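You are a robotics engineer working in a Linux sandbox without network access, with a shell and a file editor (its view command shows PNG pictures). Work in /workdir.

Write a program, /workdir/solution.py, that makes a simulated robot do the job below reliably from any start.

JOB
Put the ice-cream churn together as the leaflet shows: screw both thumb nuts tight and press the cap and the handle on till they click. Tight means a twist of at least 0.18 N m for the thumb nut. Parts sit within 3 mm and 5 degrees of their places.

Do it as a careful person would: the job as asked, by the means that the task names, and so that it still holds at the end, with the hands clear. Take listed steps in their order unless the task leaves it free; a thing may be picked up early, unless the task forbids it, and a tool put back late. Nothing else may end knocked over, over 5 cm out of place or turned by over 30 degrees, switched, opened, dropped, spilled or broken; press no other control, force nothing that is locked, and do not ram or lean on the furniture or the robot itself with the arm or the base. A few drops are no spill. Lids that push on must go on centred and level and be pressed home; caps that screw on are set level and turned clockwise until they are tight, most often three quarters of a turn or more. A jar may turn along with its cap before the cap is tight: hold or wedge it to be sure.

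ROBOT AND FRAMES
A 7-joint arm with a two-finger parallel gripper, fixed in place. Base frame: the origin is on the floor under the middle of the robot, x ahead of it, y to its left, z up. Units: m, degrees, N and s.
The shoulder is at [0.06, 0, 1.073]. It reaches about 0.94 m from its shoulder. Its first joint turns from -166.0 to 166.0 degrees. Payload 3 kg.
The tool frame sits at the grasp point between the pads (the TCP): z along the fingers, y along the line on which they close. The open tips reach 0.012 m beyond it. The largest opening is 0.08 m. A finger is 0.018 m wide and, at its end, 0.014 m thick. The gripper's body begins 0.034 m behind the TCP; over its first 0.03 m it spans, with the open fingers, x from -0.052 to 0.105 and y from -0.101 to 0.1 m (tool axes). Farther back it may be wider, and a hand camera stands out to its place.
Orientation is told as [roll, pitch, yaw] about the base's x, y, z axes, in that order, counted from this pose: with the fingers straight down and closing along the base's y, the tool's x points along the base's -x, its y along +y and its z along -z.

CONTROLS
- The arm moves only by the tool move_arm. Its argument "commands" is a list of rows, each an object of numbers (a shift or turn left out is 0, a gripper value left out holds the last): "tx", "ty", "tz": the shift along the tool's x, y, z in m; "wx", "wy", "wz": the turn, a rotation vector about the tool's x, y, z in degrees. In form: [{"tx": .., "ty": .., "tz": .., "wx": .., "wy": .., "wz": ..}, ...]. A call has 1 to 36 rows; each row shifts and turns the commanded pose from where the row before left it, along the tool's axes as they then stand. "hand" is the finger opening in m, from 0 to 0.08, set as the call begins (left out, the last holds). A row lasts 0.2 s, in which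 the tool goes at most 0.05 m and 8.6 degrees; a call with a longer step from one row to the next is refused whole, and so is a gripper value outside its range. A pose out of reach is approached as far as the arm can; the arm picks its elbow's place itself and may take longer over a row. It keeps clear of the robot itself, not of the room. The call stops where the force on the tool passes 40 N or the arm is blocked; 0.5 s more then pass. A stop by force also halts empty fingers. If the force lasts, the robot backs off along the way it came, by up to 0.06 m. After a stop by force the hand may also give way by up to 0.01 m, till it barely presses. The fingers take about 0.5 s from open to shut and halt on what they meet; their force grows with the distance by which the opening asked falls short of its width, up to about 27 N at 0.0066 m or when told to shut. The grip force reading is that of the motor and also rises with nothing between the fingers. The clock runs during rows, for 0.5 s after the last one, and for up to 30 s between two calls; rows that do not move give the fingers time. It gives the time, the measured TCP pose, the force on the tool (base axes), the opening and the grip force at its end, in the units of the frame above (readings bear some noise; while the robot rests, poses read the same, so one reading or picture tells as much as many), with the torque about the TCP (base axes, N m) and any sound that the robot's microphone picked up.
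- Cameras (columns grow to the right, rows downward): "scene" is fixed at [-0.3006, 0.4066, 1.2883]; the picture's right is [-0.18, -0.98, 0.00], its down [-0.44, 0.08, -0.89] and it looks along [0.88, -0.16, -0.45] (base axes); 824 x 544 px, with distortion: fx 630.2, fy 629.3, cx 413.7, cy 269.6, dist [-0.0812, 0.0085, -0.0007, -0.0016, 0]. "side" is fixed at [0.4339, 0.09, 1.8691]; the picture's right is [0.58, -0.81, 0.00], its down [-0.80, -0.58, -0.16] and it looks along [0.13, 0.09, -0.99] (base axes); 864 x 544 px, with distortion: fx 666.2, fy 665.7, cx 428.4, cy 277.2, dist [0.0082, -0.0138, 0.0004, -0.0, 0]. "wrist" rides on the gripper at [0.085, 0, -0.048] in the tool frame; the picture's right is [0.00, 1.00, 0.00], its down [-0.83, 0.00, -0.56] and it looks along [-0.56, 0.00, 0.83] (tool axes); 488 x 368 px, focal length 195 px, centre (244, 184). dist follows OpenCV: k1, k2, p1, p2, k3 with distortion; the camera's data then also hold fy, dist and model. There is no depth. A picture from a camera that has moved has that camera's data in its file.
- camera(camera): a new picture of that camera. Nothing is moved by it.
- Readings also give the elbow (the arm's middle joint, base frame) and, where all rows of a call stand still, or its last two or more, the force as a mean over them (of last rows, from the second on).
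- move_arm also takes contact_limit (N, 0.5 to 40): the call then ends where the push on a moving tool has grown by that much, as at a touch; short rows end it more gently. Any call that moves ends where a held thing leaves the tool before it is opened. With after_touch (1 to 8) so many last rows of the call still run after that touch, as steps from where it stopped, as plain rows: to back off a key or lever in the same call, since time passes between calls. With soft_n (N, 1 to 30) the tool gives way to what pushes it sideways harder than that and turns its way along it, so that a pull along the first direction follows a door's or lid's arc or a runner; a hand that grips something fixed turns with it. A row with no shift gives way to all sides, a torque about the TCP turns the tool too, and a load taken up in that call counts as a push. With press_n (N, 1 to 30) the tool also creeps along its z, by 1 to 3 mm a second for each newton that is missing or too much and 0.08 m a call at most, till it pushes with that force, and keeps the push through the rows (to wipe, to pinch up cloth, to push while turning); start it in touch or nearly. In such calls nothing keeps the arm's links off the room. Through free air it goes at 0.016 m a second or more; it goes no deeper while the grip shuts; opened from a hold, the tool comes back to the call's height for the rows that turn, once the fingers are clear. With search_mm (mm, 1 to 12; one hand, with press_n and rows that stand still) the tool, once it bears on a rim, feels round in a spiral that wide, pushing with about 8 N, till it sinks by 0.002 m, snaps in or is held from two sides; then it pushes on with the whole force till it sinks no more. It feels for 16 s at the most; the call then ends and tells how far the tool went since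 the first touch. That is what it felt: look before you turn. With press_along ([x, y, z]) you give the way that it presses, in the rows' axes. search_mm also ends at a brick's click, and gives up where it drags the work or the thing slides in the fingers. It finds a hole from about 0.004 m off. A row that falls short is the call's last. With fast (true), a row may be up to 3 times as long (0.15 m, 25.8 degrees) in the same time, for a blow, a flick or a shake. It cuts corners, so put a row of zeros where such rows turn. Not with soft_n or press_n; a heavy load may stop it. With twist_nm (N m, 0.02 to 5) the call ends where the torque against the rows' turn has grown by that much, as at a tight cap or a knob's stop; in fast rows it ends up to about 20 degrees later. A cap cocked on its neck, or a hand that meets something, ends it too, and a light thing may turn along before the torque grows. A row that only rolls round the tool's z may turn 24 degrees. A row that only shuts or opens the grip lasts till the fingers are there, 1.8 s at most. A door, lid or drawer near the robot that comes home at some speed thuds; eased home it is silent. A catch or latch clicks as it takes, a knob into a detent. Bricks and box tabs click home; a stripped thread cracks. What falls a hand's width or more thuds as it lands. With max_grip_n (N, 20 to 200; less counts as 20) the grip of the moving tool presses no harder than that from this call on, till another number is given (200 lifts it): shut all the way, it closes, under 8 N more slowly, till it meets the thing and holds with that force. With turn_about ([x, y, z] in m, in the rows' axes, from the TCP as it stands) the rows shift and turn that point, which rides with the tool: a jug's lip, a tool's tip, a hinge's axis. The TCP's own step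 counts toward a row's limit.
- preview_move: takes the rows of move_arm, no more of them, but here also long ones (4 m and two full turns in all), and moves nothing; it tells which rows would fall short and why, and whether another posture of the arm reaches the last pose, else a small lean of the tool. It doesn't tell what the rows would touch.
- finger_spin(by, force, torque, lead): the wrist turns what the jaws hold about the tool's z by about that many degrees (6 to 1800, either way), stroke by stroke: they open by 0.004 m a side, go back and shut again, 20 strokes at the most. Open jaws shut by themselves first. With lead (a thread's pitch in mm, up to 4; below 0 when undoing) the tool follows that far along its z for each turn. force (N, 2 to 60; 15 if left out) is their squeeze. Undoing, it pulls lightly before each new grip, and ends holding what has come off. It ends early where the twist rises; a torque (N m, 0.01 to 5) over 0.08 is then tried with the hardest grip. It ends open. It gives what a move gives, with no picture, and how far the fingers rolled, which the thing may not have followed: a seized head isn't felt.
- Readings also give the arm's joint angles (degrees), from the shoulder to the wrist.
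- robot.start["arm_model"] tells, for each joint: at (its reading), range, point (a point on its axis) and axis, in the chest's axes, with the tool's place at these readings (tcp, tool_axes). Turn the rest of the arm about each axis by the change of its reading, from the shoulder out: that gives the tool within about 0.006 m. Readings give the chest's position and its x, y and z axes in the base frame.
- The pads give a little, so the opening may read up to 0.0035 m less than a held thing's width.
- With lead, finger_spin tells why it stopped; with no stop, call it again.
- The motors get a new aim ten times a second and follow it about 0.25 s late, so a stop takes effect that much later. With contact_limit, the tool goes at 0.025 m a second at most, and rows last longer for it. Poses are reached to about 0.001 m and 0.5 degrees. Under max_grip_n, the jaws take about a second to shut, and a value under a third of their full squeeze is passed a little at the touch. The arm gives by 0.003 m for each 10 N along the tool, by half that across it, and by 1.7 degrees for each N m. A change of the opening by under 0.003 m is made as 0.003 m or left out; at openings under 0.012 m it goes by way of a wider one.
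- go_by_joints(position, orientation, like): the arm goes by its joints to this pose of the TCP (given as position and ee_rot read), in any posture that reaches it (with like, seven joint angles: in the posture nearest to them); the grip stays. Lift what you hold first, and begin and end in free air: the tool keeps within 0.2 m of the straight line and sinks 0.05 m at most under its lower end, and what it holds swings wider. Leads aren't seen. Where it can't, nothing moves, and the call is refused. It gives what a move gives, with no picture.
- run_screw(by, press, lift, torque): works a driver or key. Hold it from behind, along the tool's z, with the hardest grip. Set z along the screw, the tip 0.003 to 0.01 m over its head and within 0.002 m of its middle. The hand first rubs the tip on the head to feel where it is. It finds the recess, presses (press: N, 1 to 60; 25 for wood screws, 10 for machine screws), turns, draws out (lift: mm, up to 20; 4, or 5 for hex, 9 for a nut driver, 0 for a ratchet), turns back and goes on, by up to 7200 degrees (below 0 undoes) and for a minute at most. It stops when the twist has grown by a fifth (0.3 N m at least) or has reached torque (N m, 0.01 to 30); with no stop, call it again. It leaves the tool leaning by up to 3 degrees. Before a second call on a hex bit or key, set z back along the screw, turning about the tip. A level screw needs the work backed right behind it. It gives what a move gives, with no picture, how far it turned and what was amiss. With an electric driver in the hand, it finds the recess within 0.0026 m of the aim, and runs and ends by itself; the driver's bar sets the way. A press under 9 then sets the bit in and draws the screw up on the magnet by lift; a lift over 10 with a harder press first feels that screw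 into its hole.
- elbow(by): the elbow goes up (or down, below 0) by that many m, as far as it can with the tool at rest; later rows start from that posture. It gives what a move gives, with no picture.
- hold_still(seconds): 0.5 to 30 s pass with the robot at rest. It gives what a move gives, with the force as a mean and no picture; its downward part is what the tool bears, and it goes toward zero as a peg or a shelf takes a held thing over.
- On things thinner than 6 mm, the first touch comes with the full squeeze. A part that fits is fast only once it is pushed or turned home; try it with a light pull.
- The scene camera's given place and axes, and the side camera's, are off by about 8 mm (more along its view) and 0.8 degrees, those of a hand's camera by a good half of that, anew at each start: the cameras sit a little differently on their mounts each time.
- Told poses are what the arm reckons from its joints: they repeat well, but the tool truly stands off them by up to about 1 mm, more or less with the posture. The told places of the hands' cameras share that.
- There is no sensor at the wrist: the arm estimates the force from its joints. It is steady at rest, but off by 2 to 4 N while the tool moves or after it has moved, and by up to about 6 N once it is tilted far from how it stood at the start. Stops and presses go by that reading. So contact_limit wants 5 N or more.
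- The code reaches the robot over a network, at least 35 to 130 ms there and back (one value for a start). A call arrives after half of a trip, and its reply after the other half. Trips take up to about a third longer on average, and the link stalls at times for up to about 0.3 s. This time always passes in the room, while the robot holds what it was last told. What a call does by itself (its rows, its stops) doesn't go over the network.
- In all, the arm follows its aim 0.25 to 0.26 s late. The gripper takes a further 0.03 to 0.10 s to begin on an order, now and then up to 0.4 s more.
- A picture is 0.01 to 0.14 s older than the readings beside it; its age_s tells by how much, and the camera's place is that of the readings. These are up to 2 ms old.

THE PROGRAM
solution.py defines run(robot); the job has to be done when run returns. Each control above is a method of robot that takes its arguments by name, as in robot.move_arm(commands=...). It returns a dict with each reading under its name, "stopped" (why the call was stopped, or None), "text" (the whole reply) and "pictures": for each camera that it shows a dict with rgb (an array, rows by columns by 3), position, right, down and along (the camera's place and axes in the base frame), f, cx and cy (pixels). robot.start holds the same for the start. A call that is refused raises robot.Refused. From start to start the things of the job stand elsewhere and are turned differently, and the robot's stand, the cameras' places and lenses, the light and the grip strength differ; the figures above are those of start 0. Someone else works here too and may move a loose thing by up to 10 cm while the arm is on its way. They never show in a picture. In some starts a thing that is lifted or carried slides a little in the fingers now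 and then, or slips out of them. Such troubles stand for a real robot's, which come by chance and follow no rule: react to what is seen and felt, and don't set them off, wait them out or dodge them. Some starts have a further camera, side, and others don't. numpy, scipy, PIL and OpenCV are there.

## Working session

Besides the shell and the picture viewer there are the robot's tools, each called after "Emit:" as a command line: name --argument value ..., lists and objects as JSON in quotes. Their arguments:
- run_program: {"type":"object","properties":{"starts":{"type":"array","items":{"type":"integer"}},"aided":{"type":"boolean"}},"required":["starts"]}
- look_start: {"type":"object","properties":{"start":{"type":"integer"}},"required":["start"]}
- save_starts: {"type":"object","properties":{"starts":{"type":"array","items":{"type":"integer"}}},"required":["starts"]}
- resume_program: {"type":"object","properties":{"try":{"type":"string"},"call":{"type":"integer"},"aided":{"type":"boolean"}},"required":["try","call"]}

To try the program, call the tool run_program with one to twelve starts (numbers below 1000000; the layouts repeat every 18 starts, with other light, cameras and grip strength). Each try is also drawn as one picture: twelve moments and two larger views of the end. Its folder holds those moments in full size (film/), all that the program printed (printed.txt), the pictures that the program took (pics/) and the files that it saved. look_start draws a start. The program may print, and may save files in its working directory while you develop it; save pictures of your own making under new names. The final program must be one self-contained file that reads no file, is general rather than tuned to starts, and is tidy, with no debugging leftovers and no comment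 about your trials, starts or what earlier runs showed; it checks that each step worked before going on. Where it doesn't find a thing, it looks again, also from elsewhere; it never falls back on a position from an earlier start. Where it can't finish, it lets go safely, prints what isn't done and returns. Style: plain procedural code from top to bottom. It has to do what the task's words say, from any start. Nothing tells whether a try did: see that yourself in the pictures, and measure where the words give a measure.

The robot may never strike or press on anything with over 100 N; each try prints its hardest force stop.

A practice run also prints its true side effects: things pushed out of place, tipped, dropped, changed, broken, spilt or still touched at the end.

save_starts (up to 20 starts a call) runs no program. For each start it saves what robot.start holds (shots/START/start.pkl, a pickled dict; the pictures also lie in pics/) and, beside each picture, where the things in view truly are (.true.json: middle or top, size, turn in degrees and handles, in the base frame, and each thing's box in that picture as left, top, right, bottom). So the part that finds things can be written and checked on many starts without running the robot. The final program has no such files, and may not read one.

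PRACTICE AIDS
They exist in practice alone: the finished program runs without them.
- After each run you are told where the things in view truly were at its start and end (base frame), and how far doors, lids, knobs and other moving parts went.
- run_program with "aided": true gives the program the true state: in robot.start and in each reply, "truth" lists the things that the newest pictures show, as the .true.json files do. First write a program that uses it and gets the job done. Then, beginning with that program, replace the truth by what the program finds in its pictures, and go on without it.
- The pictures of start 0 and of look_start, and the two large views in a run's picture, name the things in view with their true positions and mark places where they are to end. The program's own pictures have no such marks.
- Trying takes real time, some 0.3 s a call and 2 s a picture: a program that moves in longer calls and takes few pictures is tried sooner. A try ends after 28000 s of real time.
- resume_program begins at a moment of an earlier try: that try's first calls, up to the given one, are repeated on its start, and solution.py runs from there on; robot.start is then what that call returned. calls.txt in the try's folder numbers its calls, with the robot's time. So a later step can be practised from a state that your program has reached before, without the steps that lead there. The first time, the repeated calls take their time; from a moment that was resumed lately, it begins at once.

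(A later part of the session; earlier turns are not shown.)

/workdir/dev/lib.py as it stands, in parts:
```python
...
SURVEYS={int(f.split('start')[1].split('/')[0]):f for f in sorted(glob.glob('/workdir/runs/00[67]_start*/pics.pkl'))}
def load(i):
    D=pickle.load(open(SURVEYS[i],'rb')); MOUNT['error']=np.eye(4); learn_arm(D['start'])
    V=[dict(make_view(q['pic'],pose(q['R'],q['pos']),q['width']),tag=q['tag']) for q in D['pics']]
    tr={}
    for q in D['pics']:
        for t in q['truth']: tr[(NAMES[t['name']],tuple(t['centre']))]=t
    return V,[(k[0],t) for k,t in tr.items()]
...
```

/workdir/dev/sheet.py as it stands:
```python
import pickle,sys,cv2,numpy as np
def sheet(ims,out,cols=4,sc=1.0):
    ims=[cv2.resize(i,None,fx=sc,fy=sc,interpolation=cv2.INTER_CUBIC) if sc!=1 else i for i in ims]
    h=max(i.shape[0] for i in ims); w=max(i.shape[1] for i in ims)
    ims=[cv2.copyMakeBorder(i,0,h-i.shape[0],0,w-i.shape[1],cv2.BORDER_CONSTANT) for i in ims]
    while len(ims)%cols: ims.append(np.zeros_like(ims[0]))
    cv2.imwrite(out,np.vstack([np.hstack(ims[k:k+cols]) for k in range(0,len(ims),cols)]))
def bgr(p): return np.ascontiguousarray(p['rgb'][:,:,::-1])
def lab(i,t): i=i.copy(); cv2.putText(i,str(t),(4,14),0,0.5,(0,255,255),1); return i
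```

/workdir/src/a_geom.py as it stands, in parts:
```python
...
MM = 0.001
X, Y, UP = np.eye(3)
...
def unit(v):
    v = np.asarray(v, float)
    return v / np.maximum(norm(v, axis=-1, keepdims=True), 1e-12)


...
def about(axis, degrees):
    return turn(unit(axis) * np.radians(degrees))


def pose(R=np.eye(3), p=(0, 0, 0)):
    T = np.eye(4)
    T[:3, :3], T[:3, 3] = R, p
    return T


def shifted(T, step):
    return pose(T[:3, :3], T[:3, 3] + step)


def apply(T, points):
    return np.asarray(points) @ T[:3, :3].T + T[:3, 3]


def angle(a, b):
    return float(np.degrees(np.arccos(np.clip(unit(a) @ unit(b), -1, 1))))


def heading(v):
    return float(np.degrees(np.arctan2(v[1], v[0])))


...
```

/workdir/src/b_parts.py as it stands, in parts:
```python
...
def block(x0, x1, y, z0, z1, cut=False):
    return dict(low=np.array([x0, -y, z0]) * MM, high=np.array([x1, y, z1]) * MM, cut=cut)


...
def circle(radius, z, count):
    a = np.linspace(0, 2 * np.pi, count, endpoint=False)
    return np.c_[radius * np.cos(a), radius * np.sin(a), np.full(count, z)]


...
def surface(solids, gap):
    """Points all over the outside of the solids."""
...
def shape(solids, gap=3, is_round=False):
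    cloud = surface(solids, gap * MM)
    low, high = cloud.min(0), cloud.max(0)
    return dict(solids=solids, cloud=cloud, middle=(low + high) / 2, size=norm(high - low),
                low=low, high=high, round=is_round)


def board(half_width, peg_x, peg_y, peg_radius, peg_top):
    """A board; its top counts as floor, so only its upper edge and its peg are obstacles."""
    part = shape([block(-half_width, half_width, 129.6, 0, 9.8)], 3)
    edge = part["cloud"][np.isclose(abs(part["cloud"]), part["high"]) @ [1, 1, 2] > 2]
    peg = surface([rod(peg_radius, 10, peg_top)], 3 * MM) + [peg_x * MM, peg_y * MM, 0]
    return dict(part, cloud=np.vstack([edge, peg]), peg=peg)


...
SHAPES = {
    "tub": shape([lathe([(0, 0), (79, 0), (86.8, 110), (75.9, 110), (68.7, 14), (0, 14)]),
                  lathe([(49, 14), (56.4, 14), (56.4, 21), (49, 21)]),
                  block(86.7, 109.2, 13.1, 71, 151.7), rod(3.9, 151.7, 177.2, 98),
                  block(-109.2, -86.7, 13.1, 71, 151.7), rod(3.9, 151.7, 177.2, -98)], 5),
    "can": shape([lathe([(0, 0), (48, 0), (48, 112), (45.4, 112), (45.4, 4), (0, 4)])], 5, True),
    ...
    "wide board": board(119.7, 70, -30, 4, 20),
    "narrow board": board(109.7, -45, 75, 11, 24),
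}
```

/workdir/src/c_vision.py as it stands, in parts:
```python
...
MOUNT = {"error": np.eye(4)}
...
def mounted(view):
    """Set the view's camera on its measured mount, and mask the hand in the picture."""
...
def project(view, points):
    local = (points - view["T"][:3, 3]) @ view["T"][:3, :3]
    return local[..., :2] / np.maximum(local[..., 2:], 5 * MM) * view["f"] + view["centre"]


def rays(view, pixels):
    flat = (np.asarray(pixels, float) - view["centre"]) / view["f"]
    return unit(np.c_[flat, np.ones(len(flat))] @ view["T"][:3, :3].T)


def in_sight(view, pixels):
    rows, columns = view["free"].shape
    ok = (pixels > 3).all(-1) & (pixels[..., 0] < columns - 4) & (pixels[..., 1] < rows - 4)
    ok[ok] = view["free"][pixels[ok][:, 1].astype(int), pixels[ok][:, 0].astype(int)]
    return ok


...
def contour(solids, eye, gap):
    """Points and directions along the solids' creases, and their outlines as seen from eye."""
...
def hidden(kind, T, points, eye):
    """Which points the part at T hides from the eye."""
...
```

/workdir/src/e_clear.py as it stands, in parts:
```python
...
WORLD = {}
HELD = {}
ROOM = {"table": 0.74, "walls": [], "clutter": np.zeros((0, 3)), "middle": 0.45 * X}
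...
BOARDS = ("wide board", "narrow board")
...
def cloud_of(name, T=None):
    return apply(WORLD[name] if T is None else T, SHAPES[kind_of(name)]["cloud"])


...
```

View /workdir/v/t.png

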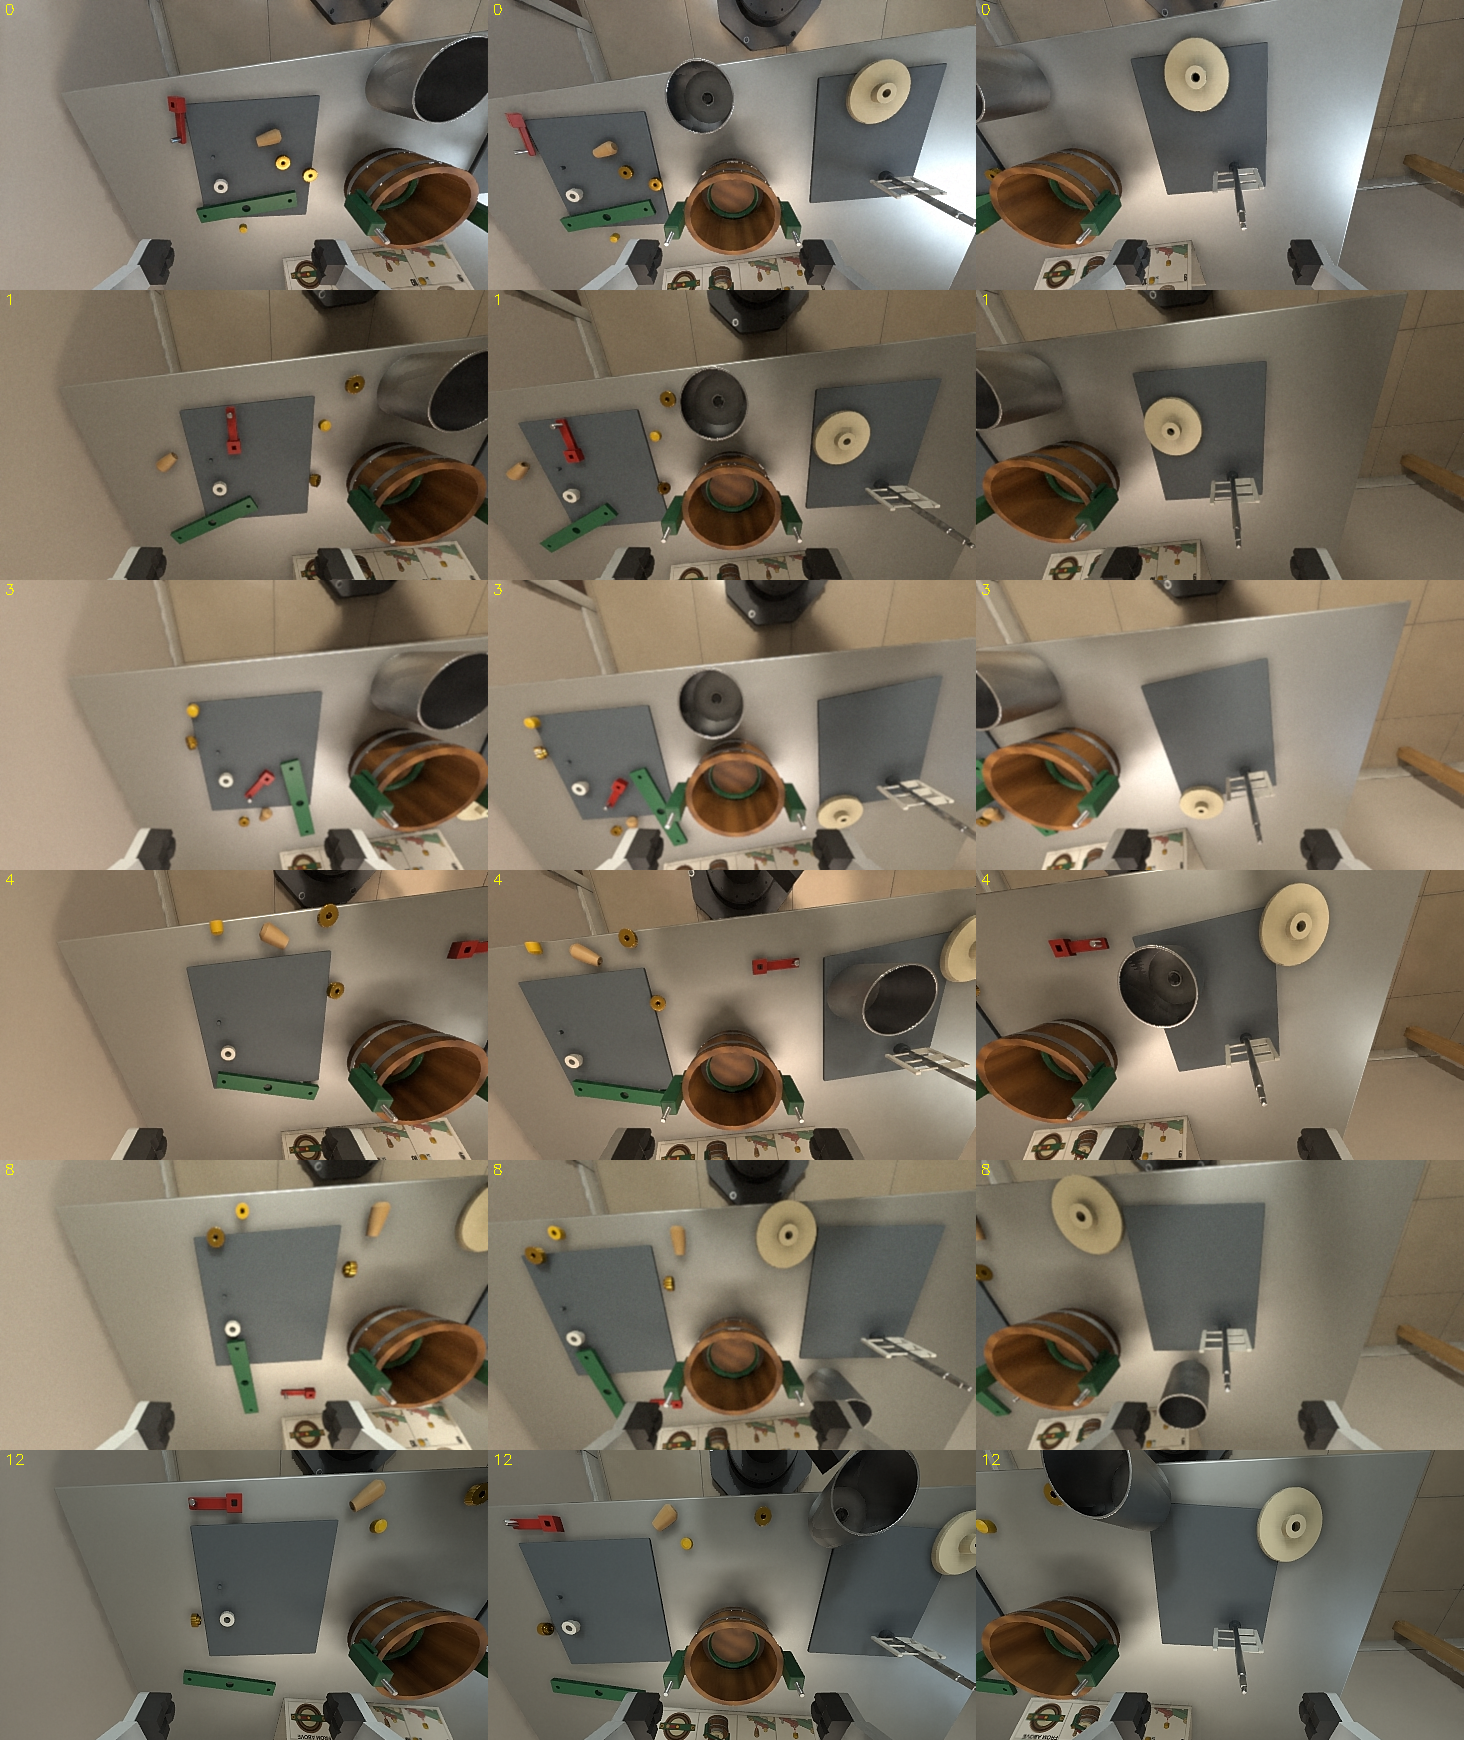

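```bash
cd /workdir/dev && cat >> lib.py <<'EOF'
MOUNTS=pickle.load(open('/workdir/dev/mounts.pkl','rb'))
def loadc(i):
    V,tr=load(i); MOUNT['error']=MOUNTS[i]; [mounted(v) for v in V]; WORLD.clear(); HELD.clear(); return V,tr
def from_truth(k,t):
    R=about(UP,t['yaw'])
    if 'board' in k: return pose(R,t['centre'][:2]+[0.74])
    return pose(R,np.array(t['centre'])-R@SHAPES[k]['middle'])
def desc(T): return '%s tilt %.1f hd %.1f yaw %.1f'%(T[:3,3]*1000,angle(T[:3,2],UP),heading(T[:3,2]),heading(T[:3,0]))
EOF
cat > t_col.py <<'EOF'
from lib import *
import collections
st=collections.defaultdict(list)
for i in SURVEYS:
    V,tr=loadc(i)
    tub=[t for k,t in tr if k=='tub'][0]; L=[t for k,t in tr if k=='leaflet'][0]
    d=about(UP,45)@(np.array(L['centre'])-tub['centre']); print(i,'leaflet',d[:2],L['size'],L['yaw'],end=' | ')
    for k,t in tr:
        if 'board' in k: print((about(UP,45)@(np.array(t['centre'])-tub['centre']))[:2],t['yaw'],end=' ')
    lg=[np.log(cv2.GaussianBlur(v['rgb'].astype(np.float32),(0,0),0.7)+8) for v in V]
    ch=[np.dstack([l[...,0]-l[...,1],l[...,2]-l[...,1],l[...,1]]) for l in lg]
    refs=np.array([np.median(c[v['free']],0) for c,v in zip(ch,V)]); ref=np.median(refs,0); print('ref',ref,refs.std(0))
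    items=[(k,from_truth(k,t)) for k,t in tr if k!='leaflet' and 'board' not in k]
    for k,t in tr:
        if k=='leaflet' or (t['tilt']>10 and k not in('handle','nut','cap')): continue
        T=from_truth(k,t)
        P={'tub':[[.0815,0,.11],[0,.0815,.11],[0,-.0815,.11],[0,0,.014]],'lid':[[.035,0,.012],[-.035,0,.012],[0,.035,.012]],'bridge':[[.05,0,.012],[-.05,0,.012]],'crank':[[.03,0,.01],[.04,0,.01]],'nut':[[.009,0,.016],[-.009,0,.016],[0,.009,.016]],'bush':[[.01,0,.021],[-.01,0,.021],[0,.01,.021]],'cap':[[0,0,.012]],'handle':[[0,0,.022]],'can':[[.02,0,.004],[-.02,0,.004]],'dasher':[[.039,0,.05],[-.039,0,.05]],'wide board':[[0,0,.01],[-.05,.05,.01],[-.05,-.05,.01]],'narrow board':[[0,0,.01],[.05,.05,.01],[.05,-.05,.01]]}[k]
        P=apply(T,P); s=[]
        for v,c in zip(V,ch):
            px=project(v,P); ok=in_sight(v,px)&(norm(P-v['T'][:3,3],axis=1)<0.55)
            for kk,TT in items:
                if kk in('tub','can') and kk!=k: ok&=~hidden(kk,TT,P,v['T'][:3,3])
            s+=[c[int(y+.5),int(x+.5)]-ref for x,y in px[ok]]
        if s: st[k].append(np.median(s,0)); st[k+' all']+=s
for k in sorted(st):
    a=np.array(st[k]); print('%-18s'%k,len(a),'med',np.median(a,0),'p10',np.percentile(a,10,0),'p90',np.percentile(a,90,0),'min',a.min(0),'max',a.max(0))
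EOF
python3 t_col.py
```

```text
4 leaflet [0.01 0.3 ] [0.42, 0.193, 0.265] -43.0 | [ 0.26 -0.08] -45.0 [-0.3  -0.08] -40.0 ref [ 0.11 -0.18  4.83] [0.01 0.01 0.09]
0 leaflet [0.01 0.3 ] [0.42, 0.193, 0.265] -43.0 | [ 0.27 -0.07] -49.0 [-0.29 -0.08] -47.0 ref [ 0.05 -0.09  4.84] [0.01 0.01 0.08]
1 leaflet [-0.02  0.32] [0.42, 0.193, 0.265] -42.0 | [-0.28 -0.05] -46.0 [ 0.28 -0.05] -45.0 ref [ 0.1  -0.16  4.7 ] [0.   0.01 0.08]
10 leaflet [-0.    0.32] [0.42, 0.193, 0.265] -55.0 | [-0.25 -0.07] -44.0 [ 0.29 -0.09] -35.0 ref [ 0.1  -0.16  5.05] [0.01 0.01 0.08]
12 leaflet [0.01 0.31] [0.42, 0.193, 0.265] -52.0 | [ 0.26 -0.08] -45.0 [-0.29 -0.09] -50.0 ref [ 0.02 -0.1   4.72] [0.01 0.01 0.08]
14 leaflet [-0.01  0.34] [0.42, 0.193, 0.265] -47.0 | [ 0.26 -0.04] -45.0 [-0.27 -0.06] -54.0 ref [ 0.04 -0.12  4.87] [0.01 0.01 0.07]
17 leaflet [0.02 0.27] [0.42, 0.193, 0.265] -25.0 | [-0.26 -0.07] -44.0 [ 0.27 -0.09] -51.0 ref [ 0.03 -0.16  4.75] [0.01 0.01 0.06]
2 leaflet [-0.01  0.27] [0.42, 0.193, 0.265] -30.0 | [-0.26 -0.1 ] -52.0 [ 0.29 -0.09] -47.0 ref [ 0.06 -0.14  4.8 ] [0.01 0.01 0.09]
3 leaflet [0.   0.34] [0.42, 0.193, 0.265] -36.0 | [ 0.27 -0.03] -45.0 [-0.29 -0.02] -39.0 ref [ 0.08 -0.13  5.02] [0.01 0.   0.09]
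5 leaflet [-0.02  0.3 ] [0.42, 0.193, 0.265] -37.0 | [ 0.26 -0.07] -45.0 [-0.31 -0.07] -38.0 ref [ 0.08 -0.14  4.71] [0.01 0.01 0.09]
6 leaflet [-0.03  0.26] [0.42, 0.193, 0.265] -56.0 | [ 0.26 -0.09] -45.0 [-0.3  -0.08] -49.0 ref [ 0.09 -0.2   4.84] [0.   0.01 0.08]
8 leaflet [-0.   0.3] [0.42, 0.193, 0.265] -40.0 | [ 0.25 -0.09] -44.0 [-0.27 -0.1 ] -47.0 ref [ 0.06 -0.15  4.92] [0.01 0.01 0.09]
bridge             12 med [-0.57 -0.26 -0.2 ] p10 [-0.59 -0.28 -0.23] p90 [-0.54 -0.25 -0.13] min [-0.59 -0.29 -0.25] max [-0.5  -0.24 -0.11]
bridge all         172 med [-0.57 -0.26 -0.19] p10 [-0.6  -0.29 -0.27] p90 [-0.42 -0.19 -0.08] min [-0.63 -0.32 -0.34] max [-0.26 -0.12  0.09]
bush               12 med [-0.02  0.03  0.51] p10 [-0.03  0.02  0.46] p90 [-0.01  0.04  0.56] min [-0.05  0.01  0.41] max [-0.    0.04  0.58]
bush all           231 med [-0.02  0.03  0.5 ] p10 [-0.04  0.02  0.41] p90 [-0.01  0.05  0.59] min [-0.06 -0.    0.29] max [0.01 0.05 0.67]
can                11 med [-0.01  0.03 -0.49] p10 [-0.04  0.02 -0.58] p90 [ 0.    0.04 -0.4 ] min [-0.04  0.01 -0.64] max [ 0.    0.07 -0.34]
can all            239 med [-0.02  0.03 -0.5 ] p10 [-0.05 -0.   -0.71] p90 [ 0.02  0.07 -0.26] min [-0.1  -0.17 -1.19] max [0.2  0.11 0.48]
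cap                12 med [ 0.18 -1.2   0.29] p10 [ 0.17 -1.29  0.22] p90 [ 0.19 -1.12  0.32] min [ 0.15 -1.57 -0.07] max [ 0.2  -1.1   0.35]
cap all            90 med [ 0.18 -1.21  0.28] p10 [ 0.16 -1.45  0.14] p90 [ 0.19 -0.95  0.35] min [ 0.14 -1.87 -0.79] max [ 0.31 -0.8   0.44]
crank              10 med [ 1.07 -0.09 -0.97] p10 [ 1.01 -0.1  -1.09] p90 [ 1.11 -0.08 -0.9 ] min [ 0.98 -0.11 -1.17] max [ 1.14 -0.08 -0.7 ]
crank all          160 med [ 1.06 -0.09 -0.97] p10 [ 0.83 -0.13 -1.17] p90 [ 1.14 -0.04 -0.69] min [ 0.19 -0.2  -1.27] max [ 1.22  0.03 -0.25]
dasher             12 med [-0.02  0.02  0.14] p10 [-0.03  0.01  0.08] p90 [-0.01  0.03  0.21] min [-0.03  0.01  0.03] max [-0.01  0.04  0.22]
dasher all         177 med [-0.02  0.02  0.15] p10 [-0.05 -0.   -0.07] p90 [0.   0.04 0.33] min [-0.06 -0.04 -0.61] max [0.02 0.06 0.56]
handle             12 med [ 0.18 -0.3   0.08] p10 [ 0.16 -0.36 -0.01] p90 [ 0.21 -0.24  0.17] min [ 0.15 -0.37 -0.08] max [ 0.24 -0.24  0.18]
handle all         82 med [ 0.18 -0.3   0.09] p10 [ 0.15 -0.35 -0.06] p90 [ 0.22 -0.24  0.18] min [ 0.14 -0.39 -0.18] max [ 0.25 -0.23  0.29]
lid                10 med [ 0.02 -0.11  0.33] p10 [ 0.01 -0.13  0.26] p90 [ 0.03 -0.1   0.4 ] min [ 0.01 -0.17  0.13] max [ 0.05 -0.09  0.41]
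lid all            182 med [ 0.02 -0.11  0.33] p10 [ 0.01 -0.17  0.13] p90 [ 0.04 -0.09  0.42] min [-0.01 -0.19 -0.07] max [ 0.05 -0.05  0.51]
narrow board       12 med [-0.1   0.1  -0.31] p10 [-0.11  0.09 -0.43] p90 [-0.09  0.12 -0.25] min [-0.11  0.08 -0.5 ] max [-0.08  0.12 -0.25]
narrow board all   291 med [-0.1   0.1  -0.32] p10 [-0.11  0.08 -0.51] p90 [-0.07  0.12 -0.2 ] min [-0.19 -0.2  -0.68] max [0.04 0.14 0.29]
nut                24 med [ 0.24 -0.91 -0.31] p10 [ 0.21 -0.97 -0.52] p90 [ 0.25 -0.76 -0.2 ] min [ 0.18 -1.04 -0.79] max [ 0.31 -0.6  -0.11]
nut all            585 med [ 0.23 -0.9  -0.32] p10 [ 0.16 -1.07 -0.54] p90 [ 0.26 -0.51  0.13] min [-0.1  -1.42 -1.31] max [0.46 0.11 0.72]
tub                12 med [ 0.3  -0.3  -0.37] p10 [ 0.28 -0.33 -0.45] p90 [ 0.3  -0.28 -0.35] min [ 0.27 -0.34 -0.47] max [ 0.31 -0.28 -0.33]
tub all            660 med [ 0.29 -0.31 -0.38] p10 [ 0.25 -0.39 -0.57] p90 [ 0.34 -0.23 -0.06] min [-0.66 -0.52 -1.06] max [ 0.38 -0.13  0.08]
wide board         12 med [-0.1   0.11 -0.25] p10 [-0.1   0.09 -0.35] p90 [-0.08  0.11 -0.22] min [-0.1   0.09 -0.4 ] max [-0.08  0.11 -0.22]
wide board all     336 med [-0.09  0.1  -0.26] p10 [-0.11  0.08 -0.39] p90 [-0.08  0.12 -0.19] min [-0.56 -0.92 -0.95] max [0.25 0.15 0.  ]
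```

```bash
cd /workdir && python3 - <<'EOF'
s=open('src/b_parts.py').read()
s=s.replace('''    "narrow board": board(109.7, -45, 75, 11, 24),
''','''    "narrow board": board(109.7, -45, 75, 11, 24),
    "leaflet": shape([block(-210, 210, 1, 0, 327)], 8),
    "bench": shape([block(-600, 600, 400, -1, 0)], 100),
''')
open('src/b_parts.py','w').write(s)
EOF
cat > src/g_find.py <<'EOF'


# ---------------------------------------------------------------- searching the bench

CELL = 3 * MM

# kind: log of red/green, blue/green and brightness against the room's, and how much each varies
COLOURS = {
    "tub": ((0.3, -0.3, -0.4), (0.08, 0.12, 0.5)),
    "can": ((-0.02, 0.03, -0.4), (0.08, 0.1, 0.7)),
    "dasher": ((-0.02, 0.02, 0), (0.1, 0.12, 0.7)),
    "lid": ((0.02, -0.12, 0.3), (0.05, 0.06, 0.3)),
    "bridge": ((-0.57, -0.26, -0.3), (0.18, 0.13, 0.6)),
    "nut": ((0.23, -0.85, -0.3), (0.12, 0.3, 0.5)),
    "bush": ((-0.02, 0.03, 0.5), (0.06, 0.07, 0.3)),
    "crank": ((1.0, -0.09, -1.0), (0.3, 0.13, 0.7)),
    "cap": ((0.18, -1.3, 0.2), (0.1, 0.35, 0.4)),
    "handle": ((0.19, -0.32, 0), (0.07, 0.12, 0.35)),
    "wide board": ((-0.1, 0.1, -0.3), (0.06, 0.06, 0.4)),
    "narrow board": ((-0.1, 0.1, -0.3), (0.06, 0.06, 0.4)),
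}


def tints(view):
    r, g, b = cv2.split(np.log(cv2.GaussianBlur(np.float32(view["rgb"]), (0, 0), 0.6) + 8))
    return np.dstack([r - g, b - g, g])


def likeness(kind, tint):
    """From 0 to 1, how well the tints go with the kind's colour."""
    usual, spread = np.float32(COLOURS[kind])
    return np.exp(-0.5 * (((tint - ROOM["tint"] - usual) / spread) ** 2 @ np.ones(3, np.float32)))


def edge_pixels(view, mask):
    """Pixels on edges, the direction of the edge and its clearness."""
    smooth = cv2.GaussianBlur(view["lab"], (0, 0), 0.7)
    slope = (cv2.Sobel(smooth, cv2.CV_32F, 1, 0) + 1j * cv2.Sobel(smooth, cv2.CV_32F, 0, 1)) / 8
    slope = np.sqrt((slope ** 2).sum(2))
    edges = cv2.Canny(np.int16(slope.real * 50), np.int16(slope.imag * 50), 70, 110, L2gradient=True)
    rows, columns = np.nonzero((edges > 0) & mask)
    slope = slope[rows, columns]
    return np.c_[columns, rows], unit(np.c_[-slope.imag, slope.real]), abs(slope) / (abs(slope) + 3)


def open_pixels(view, sought):
    """The pixels that look down on the bench and show none of the things found so far."""
    mask = np.uint8(view["free"])
    for name in set(WORLD) - {sought, *BOARDS}:
        T = view["tool"] @ HELD[name] if name in HELD else WORLD[name]
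        points = cloud_of(name, T)
        points = points[(points - view["T"][:3, 3]) @ view["T"][:3, 2] > 0.02]
        if len(points):
            cv2.fillConvexPoly(mask, cv2.convexHull(np.int32(project(view, points))), 0)
    pixels = np.argwhere(mask > -1)[:, ::-1]
    return (mask > 0) & (rays(view, pixels)[:, 2] < -0.45).reshape(mask.shape)


def chart(views, frame, half_size, sought=""):
    """Maps of what the views show at a height over the table: edges, and a kind's colour."""
    corner = frame @ pose(p=[-half_size[0], -half_size[1], 0])
    size = tuple(int(2 * half / CELL) for half in half_size)
    masks = [open_pixels(view, sought) for view in views]
    edges = [edge_pixels(view, mask) for view, mask in zip(views, masks)]

    def cell_to_pixel(view, height):
        lens = np.array([[view["f"], 0, view["centre"][0]], [0, view["f"], view["centre"][1]], [0, 0, 1]])
        T = inv(view["T"]) @ shifted(corner, height * UP)
        return lens @ T[:3, [0, 1, 3]] * [CELL, CELL, 1]

    def laid_flat(images, height):
        return sum(cv2.warpPerspective(np.float32(image), cell_to_pixel(view, height), size,
                                       flags=cv2.INTER_LINEAR | cv2.WARP_INVERSE_MAP)
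                   for view, image in zip(views, images))

    @cache
    def edge_map(height):
        field = np.zeros(size[::-1], complex)
        for view, (pixels, along, clear) in zip(views, edges):
            ends = [np.c_[p, np.ones(len(p))] @ inv(cell_to_pixel(view, height)).T for p in (pixels, pixels + along)]
            a, b = (end[:, :2] / end[:, 2:] for end in ends)
            ok = (a >= 0).all(1) & (a < np.array(size) - 1).all(1)
            way = (b - a)[ok] @ [1, 1j]
            np.add.at(field, tuple(np.int32(a[ok] + 0.5).T[::-1]), clear[ok] * way ** 2 / abs(way))
        field = 3 * cv2.GaussianBlur(np.dstack([field.real, field.imag]), (0, 0), 1.2)
        return cv2.split(np.float32(field / (laid_flat(masks, height) + 0.5)[..., None]))

    @cache
    def colour_map(kind, height):
        likes = [likeness(kind, tints(view)) * mask for view, mask in zip(views, masks)]
        return laid_flat(likes, height) / (laid_flat(masks, height) + 0.5)

    return dict(corner=corner, edge_map=edge_map, colour_map=colour_map, views=views)


def resting(kind, R, spot=(0, 0, 0)):
    """The pose of a part turned by R that rests with its middle over the spot."""
    part = SHAPES[kind]
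    return pose(R, spot - (R @ part["middle"]) * [1, 1, 0] - UP * (part["cloud"] @ R[2]).min())


def add_shifted(total, image, shift, weight):
    """total[cell] += weight * image[cell + shift]"""
    dx, dy = np.int32(np.round(shift[:2] / CELL))
    rows, columns = total.shape
    if abs(dx) < columns and abs(dy) < rows:
        total[max(0, -dy):rows - max(0, dy), max(0, -dx):columns - max(0, dx)] += (
            np.float32(weight) * image[max(0, dy):rows - max(0, -dy), max(0, dx):columns - max(0, -dx)])


def match_map(maps, kind, T, lift):
    """For each cell, how well the part would fit there when turned as T."""
    part, eye = SHAPES[kind], apply(T, SHAPES[kind]["middle"]) + [0.01, 0.02, 1]
    points, directions = contour(part["solids"], apply(inv(T), eye), part["size"] / 14)
    points, ways = apply(T, points), directions @ T[:3, :3].T
    ok = (abs(ways[:, 2]) < 0.9) & ~hidden(kind, T, points, eye)
    total = np.zeros_like(maps["edge_map"](0)[0])
    for point, way in zip(points[ok], unit(ways[ok, :2]) @ [1, 1j]):
        real, imaginary = maps["edge_map"](round((point[2] + lift) / 0.008) * 0.008)
        add_shifted(total, real, point, (way ** 2).real / ok.sum())
        add_shifted(total, imaginary, point, (way ** 2).imag / ok.sum())
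    if kind not in COLOURS:
        return total
    top = apply(T, surface(part["solids"], part["size"] / 9))
    top = top[~hidden(kind, T, top, eye) & (top[:, 2] > 0.9 * np.median(top[:, 2]))]
    top = top[::len(top) // 30 + 1]
    colour = np.zeros_like(total)
    for point in top:
        add_shifted(colour, maps["colour_map"](kind, round(np.median(top[:, 2]) + lift, 2)), point, 1 / len(top))
    return np.maximum(total + 0.1, 0) * colour


def candidates(maps, kind, turns, count, lift=5 * MM):
    """The likeliest poses of the kind, among the given turns of it: (match, pose)."""
    poses = [resting(kind, R) for R in turns]
    matches = np.array([match_map(maps, kind, T, lift) for T in poses])
    best, found = matches.max(0), []
    for _ in range(count):
        row, column = np.unravel_index(best.argmax(), best.shape)
        T = shifted(poses[matches[:, row, column].argmax()], [column * CELL, row * CELL, lift])
        found.append((float(best[row, column]), maps["corner"] @ T))
        cv2.circle(best, (int(column), int(row)), 7, -1, -1)
    return found
EOF
cat > dev/t_find.py <<'EOF'
from lib import *
ids=[int(a) for a in sys.argv[1:]] or list(SURVEYS)
for i in ids:
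    V,tr=loadc(i); t0=time.time()
    ROOM['tint']=np.median([np.median(tints(v)[v['free']],0) for v in V],0)
    tub=from_truth('tub',[t for k,t in tr if k=='tub'][0])
    def rep(k,C):
        cs=[np.array(t['centre']) for kk,t in tr if kk==k] or [tub[:3,3]]
        print('  %-12s'%k,' | '.join('%.2f e%.0f y%.0f'%(s,1000*min(norm((apply(T,SHAPES[k]['middle'])-c)[:2]) for c in cs),heading(T[:3,0])) for s,T in C),[(t['yaw'],t['tilt']) for kk,t in tr if kk==k],'%.1fs'%(time.time()-t0))
    print(i)
    M=chart(V[:1],pose(p=[.5,.35,.74]),(.4,.5)); rep('tub',candidates(M,'tub',[about(UP,a) for a in range(0,180,10)],3,0))
    WORLD['tub']=tub
    M=chart(V,tub,(.7,.55))
    Z=lambda r:[about(UP,a) for a in r]
    rep('bench',candidates(M,'bench',Z(np.arange(-16,16.1,1)),2,0))
    rep('leaflet',candidates(M,'leaflet',[R@about(X,-36) for R in Z(range(-36,37,3))],3,0))
    for b in BOARDS: rep(b,candidates(M,b,Z(range(-24,25,3)),3,0))
    for k,turns in (('can',Z([0])),('lid',Z([0])),('dasher',Z(range(0,180,10))),('bridge',Z(range(0,180,6))),('crank',Z(range(0,360,15))),('bush',Z([0])),('handle',[R@about(Y,86) for R in Z(range(0,360,30))]),('cap',Z([0])),('nut',Z([0]))):
        rep(k,candidates(M,k,turns,4 if k=='nut' else 3))
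EOF
cd dev && python3 t_find.py 0 3 8
```

```text
0
  tub          0.10 e7 y40 | 0.07 e18 y50 | 0.07 e15 y70 [(-52.0, 0)] 0.6s
  bench        0.30 e147 y-45 | 0.19 e149 y-45 [] 1.5s
  leaflet      0.28 e675 y-46 | 0.27 e675 y-46 | 0.26 e676 y-46 [(-43.0, 0)] 2.3s
  wide board   0.36 e5 y-49 | 0.32 e570 y-46 | 0.24 e575 y-46 [(-49.0, 0)] 2.6s
  narrow board 0.37 e4 y-46 | 0.30 e46 y-46 | 0.30 e554 y-49 [(-47.0, 0)] 2.9s
  can          0.52 e4 y-52 | 0.15 e19 y-52 | 0.15 e25 y-52 [(50.0, 0)] 3.1s
  lid          0.36 e4 y-52 | 0.13 e18 y-52 | 0.12 e19 y-52 [(12.0, 0)] 3.3s
  dasher       0.17 e281 y58 | 0.16 e1 y-52 | 0.16 e301 y68 [(-47.0, 0)] 4.2s
  bridge       0.23 e4 y-40 | 0.18 e24 y-40 | 0.16 e25 y-40 [(141.0, 0)] 4.9s
  crank        0.08 e5 y38 | 0.05 e24 y53 | 0.04 e22 y-142 [(33.0, 34)] 5.6s
  bush         0.29 e8 y-52 | 0.15 e349 y-52 | 0.15 e304 y-52 [(-49.0, 0)] 5.8s
  handle       0.20 e3 y158 | 0.10 e971 y-172 | 0.09 e952 y-172 [(-34.0, 86)] 6.0s
  cap          0.10 e5 y-52 | 0.07 e207 y-52 | 0.05 e201 y-52 [(-40.0, 0)] 6.1s
  nut          0.26 e1 y-52 | 0.24 e2 y-52 | 0.05 e187 y-52 | 0.04 e57 y-52 [(-90.0, 0), (-165.0, 0)] 6.2s
3
  tub          0.09 e3 y60 | 0.05 e120 y100 | 0.05 e19 y120 [(-50.0, 0)] 0.6s
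  bench        0.30 e180 y-45 | 0.21 e481 y-45 [] 1.4s
  leaflet      0.31 e729 y-44 | 0.30 e728 y-44 | 0.30 e732 y-44 [(-36.0, 0)] 2.1s
  wide board   0.36 e3 y-44 | 0.29 e577 y-38 | 0.23 e575 y-38 [(-45.0, 0)] 2.4s
  narrow board 0.35 e4 y-41 | 0.31 e559 y-44 | 0.27 e586 y-44 [(-39.0, 0)] 2.7s
  can          0.45 e4 y-50 | 0.18 e396 y-50 | 0.17 e455 y-50 [(-133.0, 0)] 2.9s
  lid          0.32 e2 y-50 | 0.11 e20 y-50 | 0.11 e23 y-50 [(-33.0, 8)] 3.1s
  dasher       0.18 e15 y-40 | 0.17 e352 y60 | 0.17 e224 y60 [(-39.0, 0)] 3.9s
  bridge       0.21 e5 y58 | 0.16 e21 y58 | 0.14 e27 y58 [(-122.0, 0)] 4.6s
  crank        0.19 e2 y10 | 0.11 e21 y175 | 0.08 e22 y10 [(4.0, 0)] 5.3s
  bush         0.26 e8 y-50 | 0.16 e343 y-50 | 0.15 e312 y-50 [(-45.0, 0)] 5.4s
  handle       0.18 e6 y10 | 0.12 e1087 y-170 | 0.10 e1066 y-20 [(13.0, 68)] 5.7s
  cap          0.10 e1 y-50 | 0.03 e293 y-50 | 0.01 e64 y-50 [(55.0, 0)] 5.8s
  nut          0.15 e11 y-50 | 0.07 e69 y-50 | 0.03 e63 y-50 | 0.03 e1144 y-50 [(-167.0, 0), (51.0, 54)] 5.9s
8
  tub          0.10 e11 y70 | 0.07 e11 y50 | 0.06 e17 y30 [(-48.0, 0)] 0.6s
  bench        0.31 e129 y-45 | 0.19 e128 y-45 [] 1.4s
  leaflet      0.26 e734 y-45 | 0.26 e719 y-45 | 0.26 e716 y-45 [(-40.0, 0)] 2.1s
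  wide board   0.40 e4 y-45 | 0.32 e529 y-48 | 0.28 e54 y-45 [(-44.0, 0)] 2.4s
  narrow board 0.44 e6 y-48 | 0.36 e509 y-45 | 0.33 e45 y-45 [(-47.0, 0)] 2.7s
  can          0.46 e8 y-48 | 0.18 e22 y-48 | 0.17 e29 y-48 [(132.0, 0)] 2.9s
  lid          0.33 e1 y-48 | 0.10 e22 y-48 | 0.09 e22 y-48 [(141.0, 0)] 3.1s
  dasher       0.19 e15 y-48 | 0.17 e10 y-48 | 0.16 e406 y62 [(-47.0, 0)] 3.9s
  bridge       0.22 e1 y54 | 0.17 e21 y54 | 0.15 e45 y54 [(51.0, 4)] 4.6s
  crank        0.11 e7 y-48 | 0.07 e24 y-48 | 0.06 e22 y132 [(-47.0, 0)] 5.4s
  bush         0.32 e5 y-48 | 0.18 e316 y-48 | 0.14 e352 y-48 [(-44.0, 0)] 5.5s
  handle       0.27 e4 y-138 | 0.13 e791 y162 | 0.10 e750 y-168 [(-32.0, 86)] 5.8s
  cap          0.14 e2 y-48 | 0.05 e204 y-48 | 0.05 e55 y-48 [(-119.0, 180)] 5.9s
  nut          0.24 e2 y-48 | 0.10 e2 y-48 | 0.04 e59 y-48 | 0.03 e83 y-48 [(43.0, 90), (111.0, 0)] 6.0s
```

```bash
cd /workdir; ls; ls src dev runs; wc -l src/*.py dev/*.py; cat build.sh
```

```text
build.sh
dev
pics
runs
shots
solution.py
src
start0
tab.py
v
dev:
ba.py
base.py
e1.py
e2.py
e3.py
e4.py
eng.py
g1.py
g2.py
g3.py
h.py
kin.py
lib.py
mounts.pkl
ortho.py
pv.py
sheet.py
t_cal.py
t_col.py
t_dbg.py
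t_find.py
t_ik.py
t_plan.py
x0.py
x1.py
x2.py
x3.py

runs:
002_start3
003_start11
004_start11
005_start4
006_start4
007_start0
007_start1
007_start10
007_start12
007_start14
007_start17
007_start2
007_start3
007_start5
007_start6
007_start8
008_start7
009_start7
010_start7
011_start7
012_start7
013_start7
014_start7
015_start7
016_start7
017_start7
018_start7
019_start7
020_start7
021_start7
022_start7

src:
a_geom.py
b_parts.py
c_vision.py
d_arm.py
e_clear.py
f_travel.py
g_find.py
h_plan.py
   78 src/a_geom.py
  108 src/b_parts.py
  228 src/c_vision.py
   98 src/d_arm.py
  110 src/e_clear.py
  126 src/f_travel.py
  143 src/g_find.py
  148 src/h_plan.py
   60 dev/ba.py
   26 dev/base.py
   16 dev/e1.py
   55 dev/e2.py
   26 dev/e3.py
   29 dev/e4.py
  154 dev/eng.py
   16 dev/g1.py
   11 dev/g2.py
   23 dev/g3.py
   15 dev/h.py
   27 dev/kin.py
   32 dev/lib.py
   15 dev/ortho.py
   13 dev/pv.py
    9 dev/sheet.py
   15 dev/t_cal.py
   26 dev/t_col.py
    6 dev/t_dbg.py
   19 dev/t_find.py
    6 dev/t_ik.py
   11 dev/t_plan.py
   58 dev/x0.py
   43 dev/x1.py
   14 dev/x2.py
   11 dev/x3.py
 1775 total
#!/bin/sh
# build.sh [extra dev files...] -> solution.py
cd /workdir; cat src/*.py "$@" > solution.py; python3 -c "import ast;ast.parse(open('/workdir/solution.py').read())"
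```

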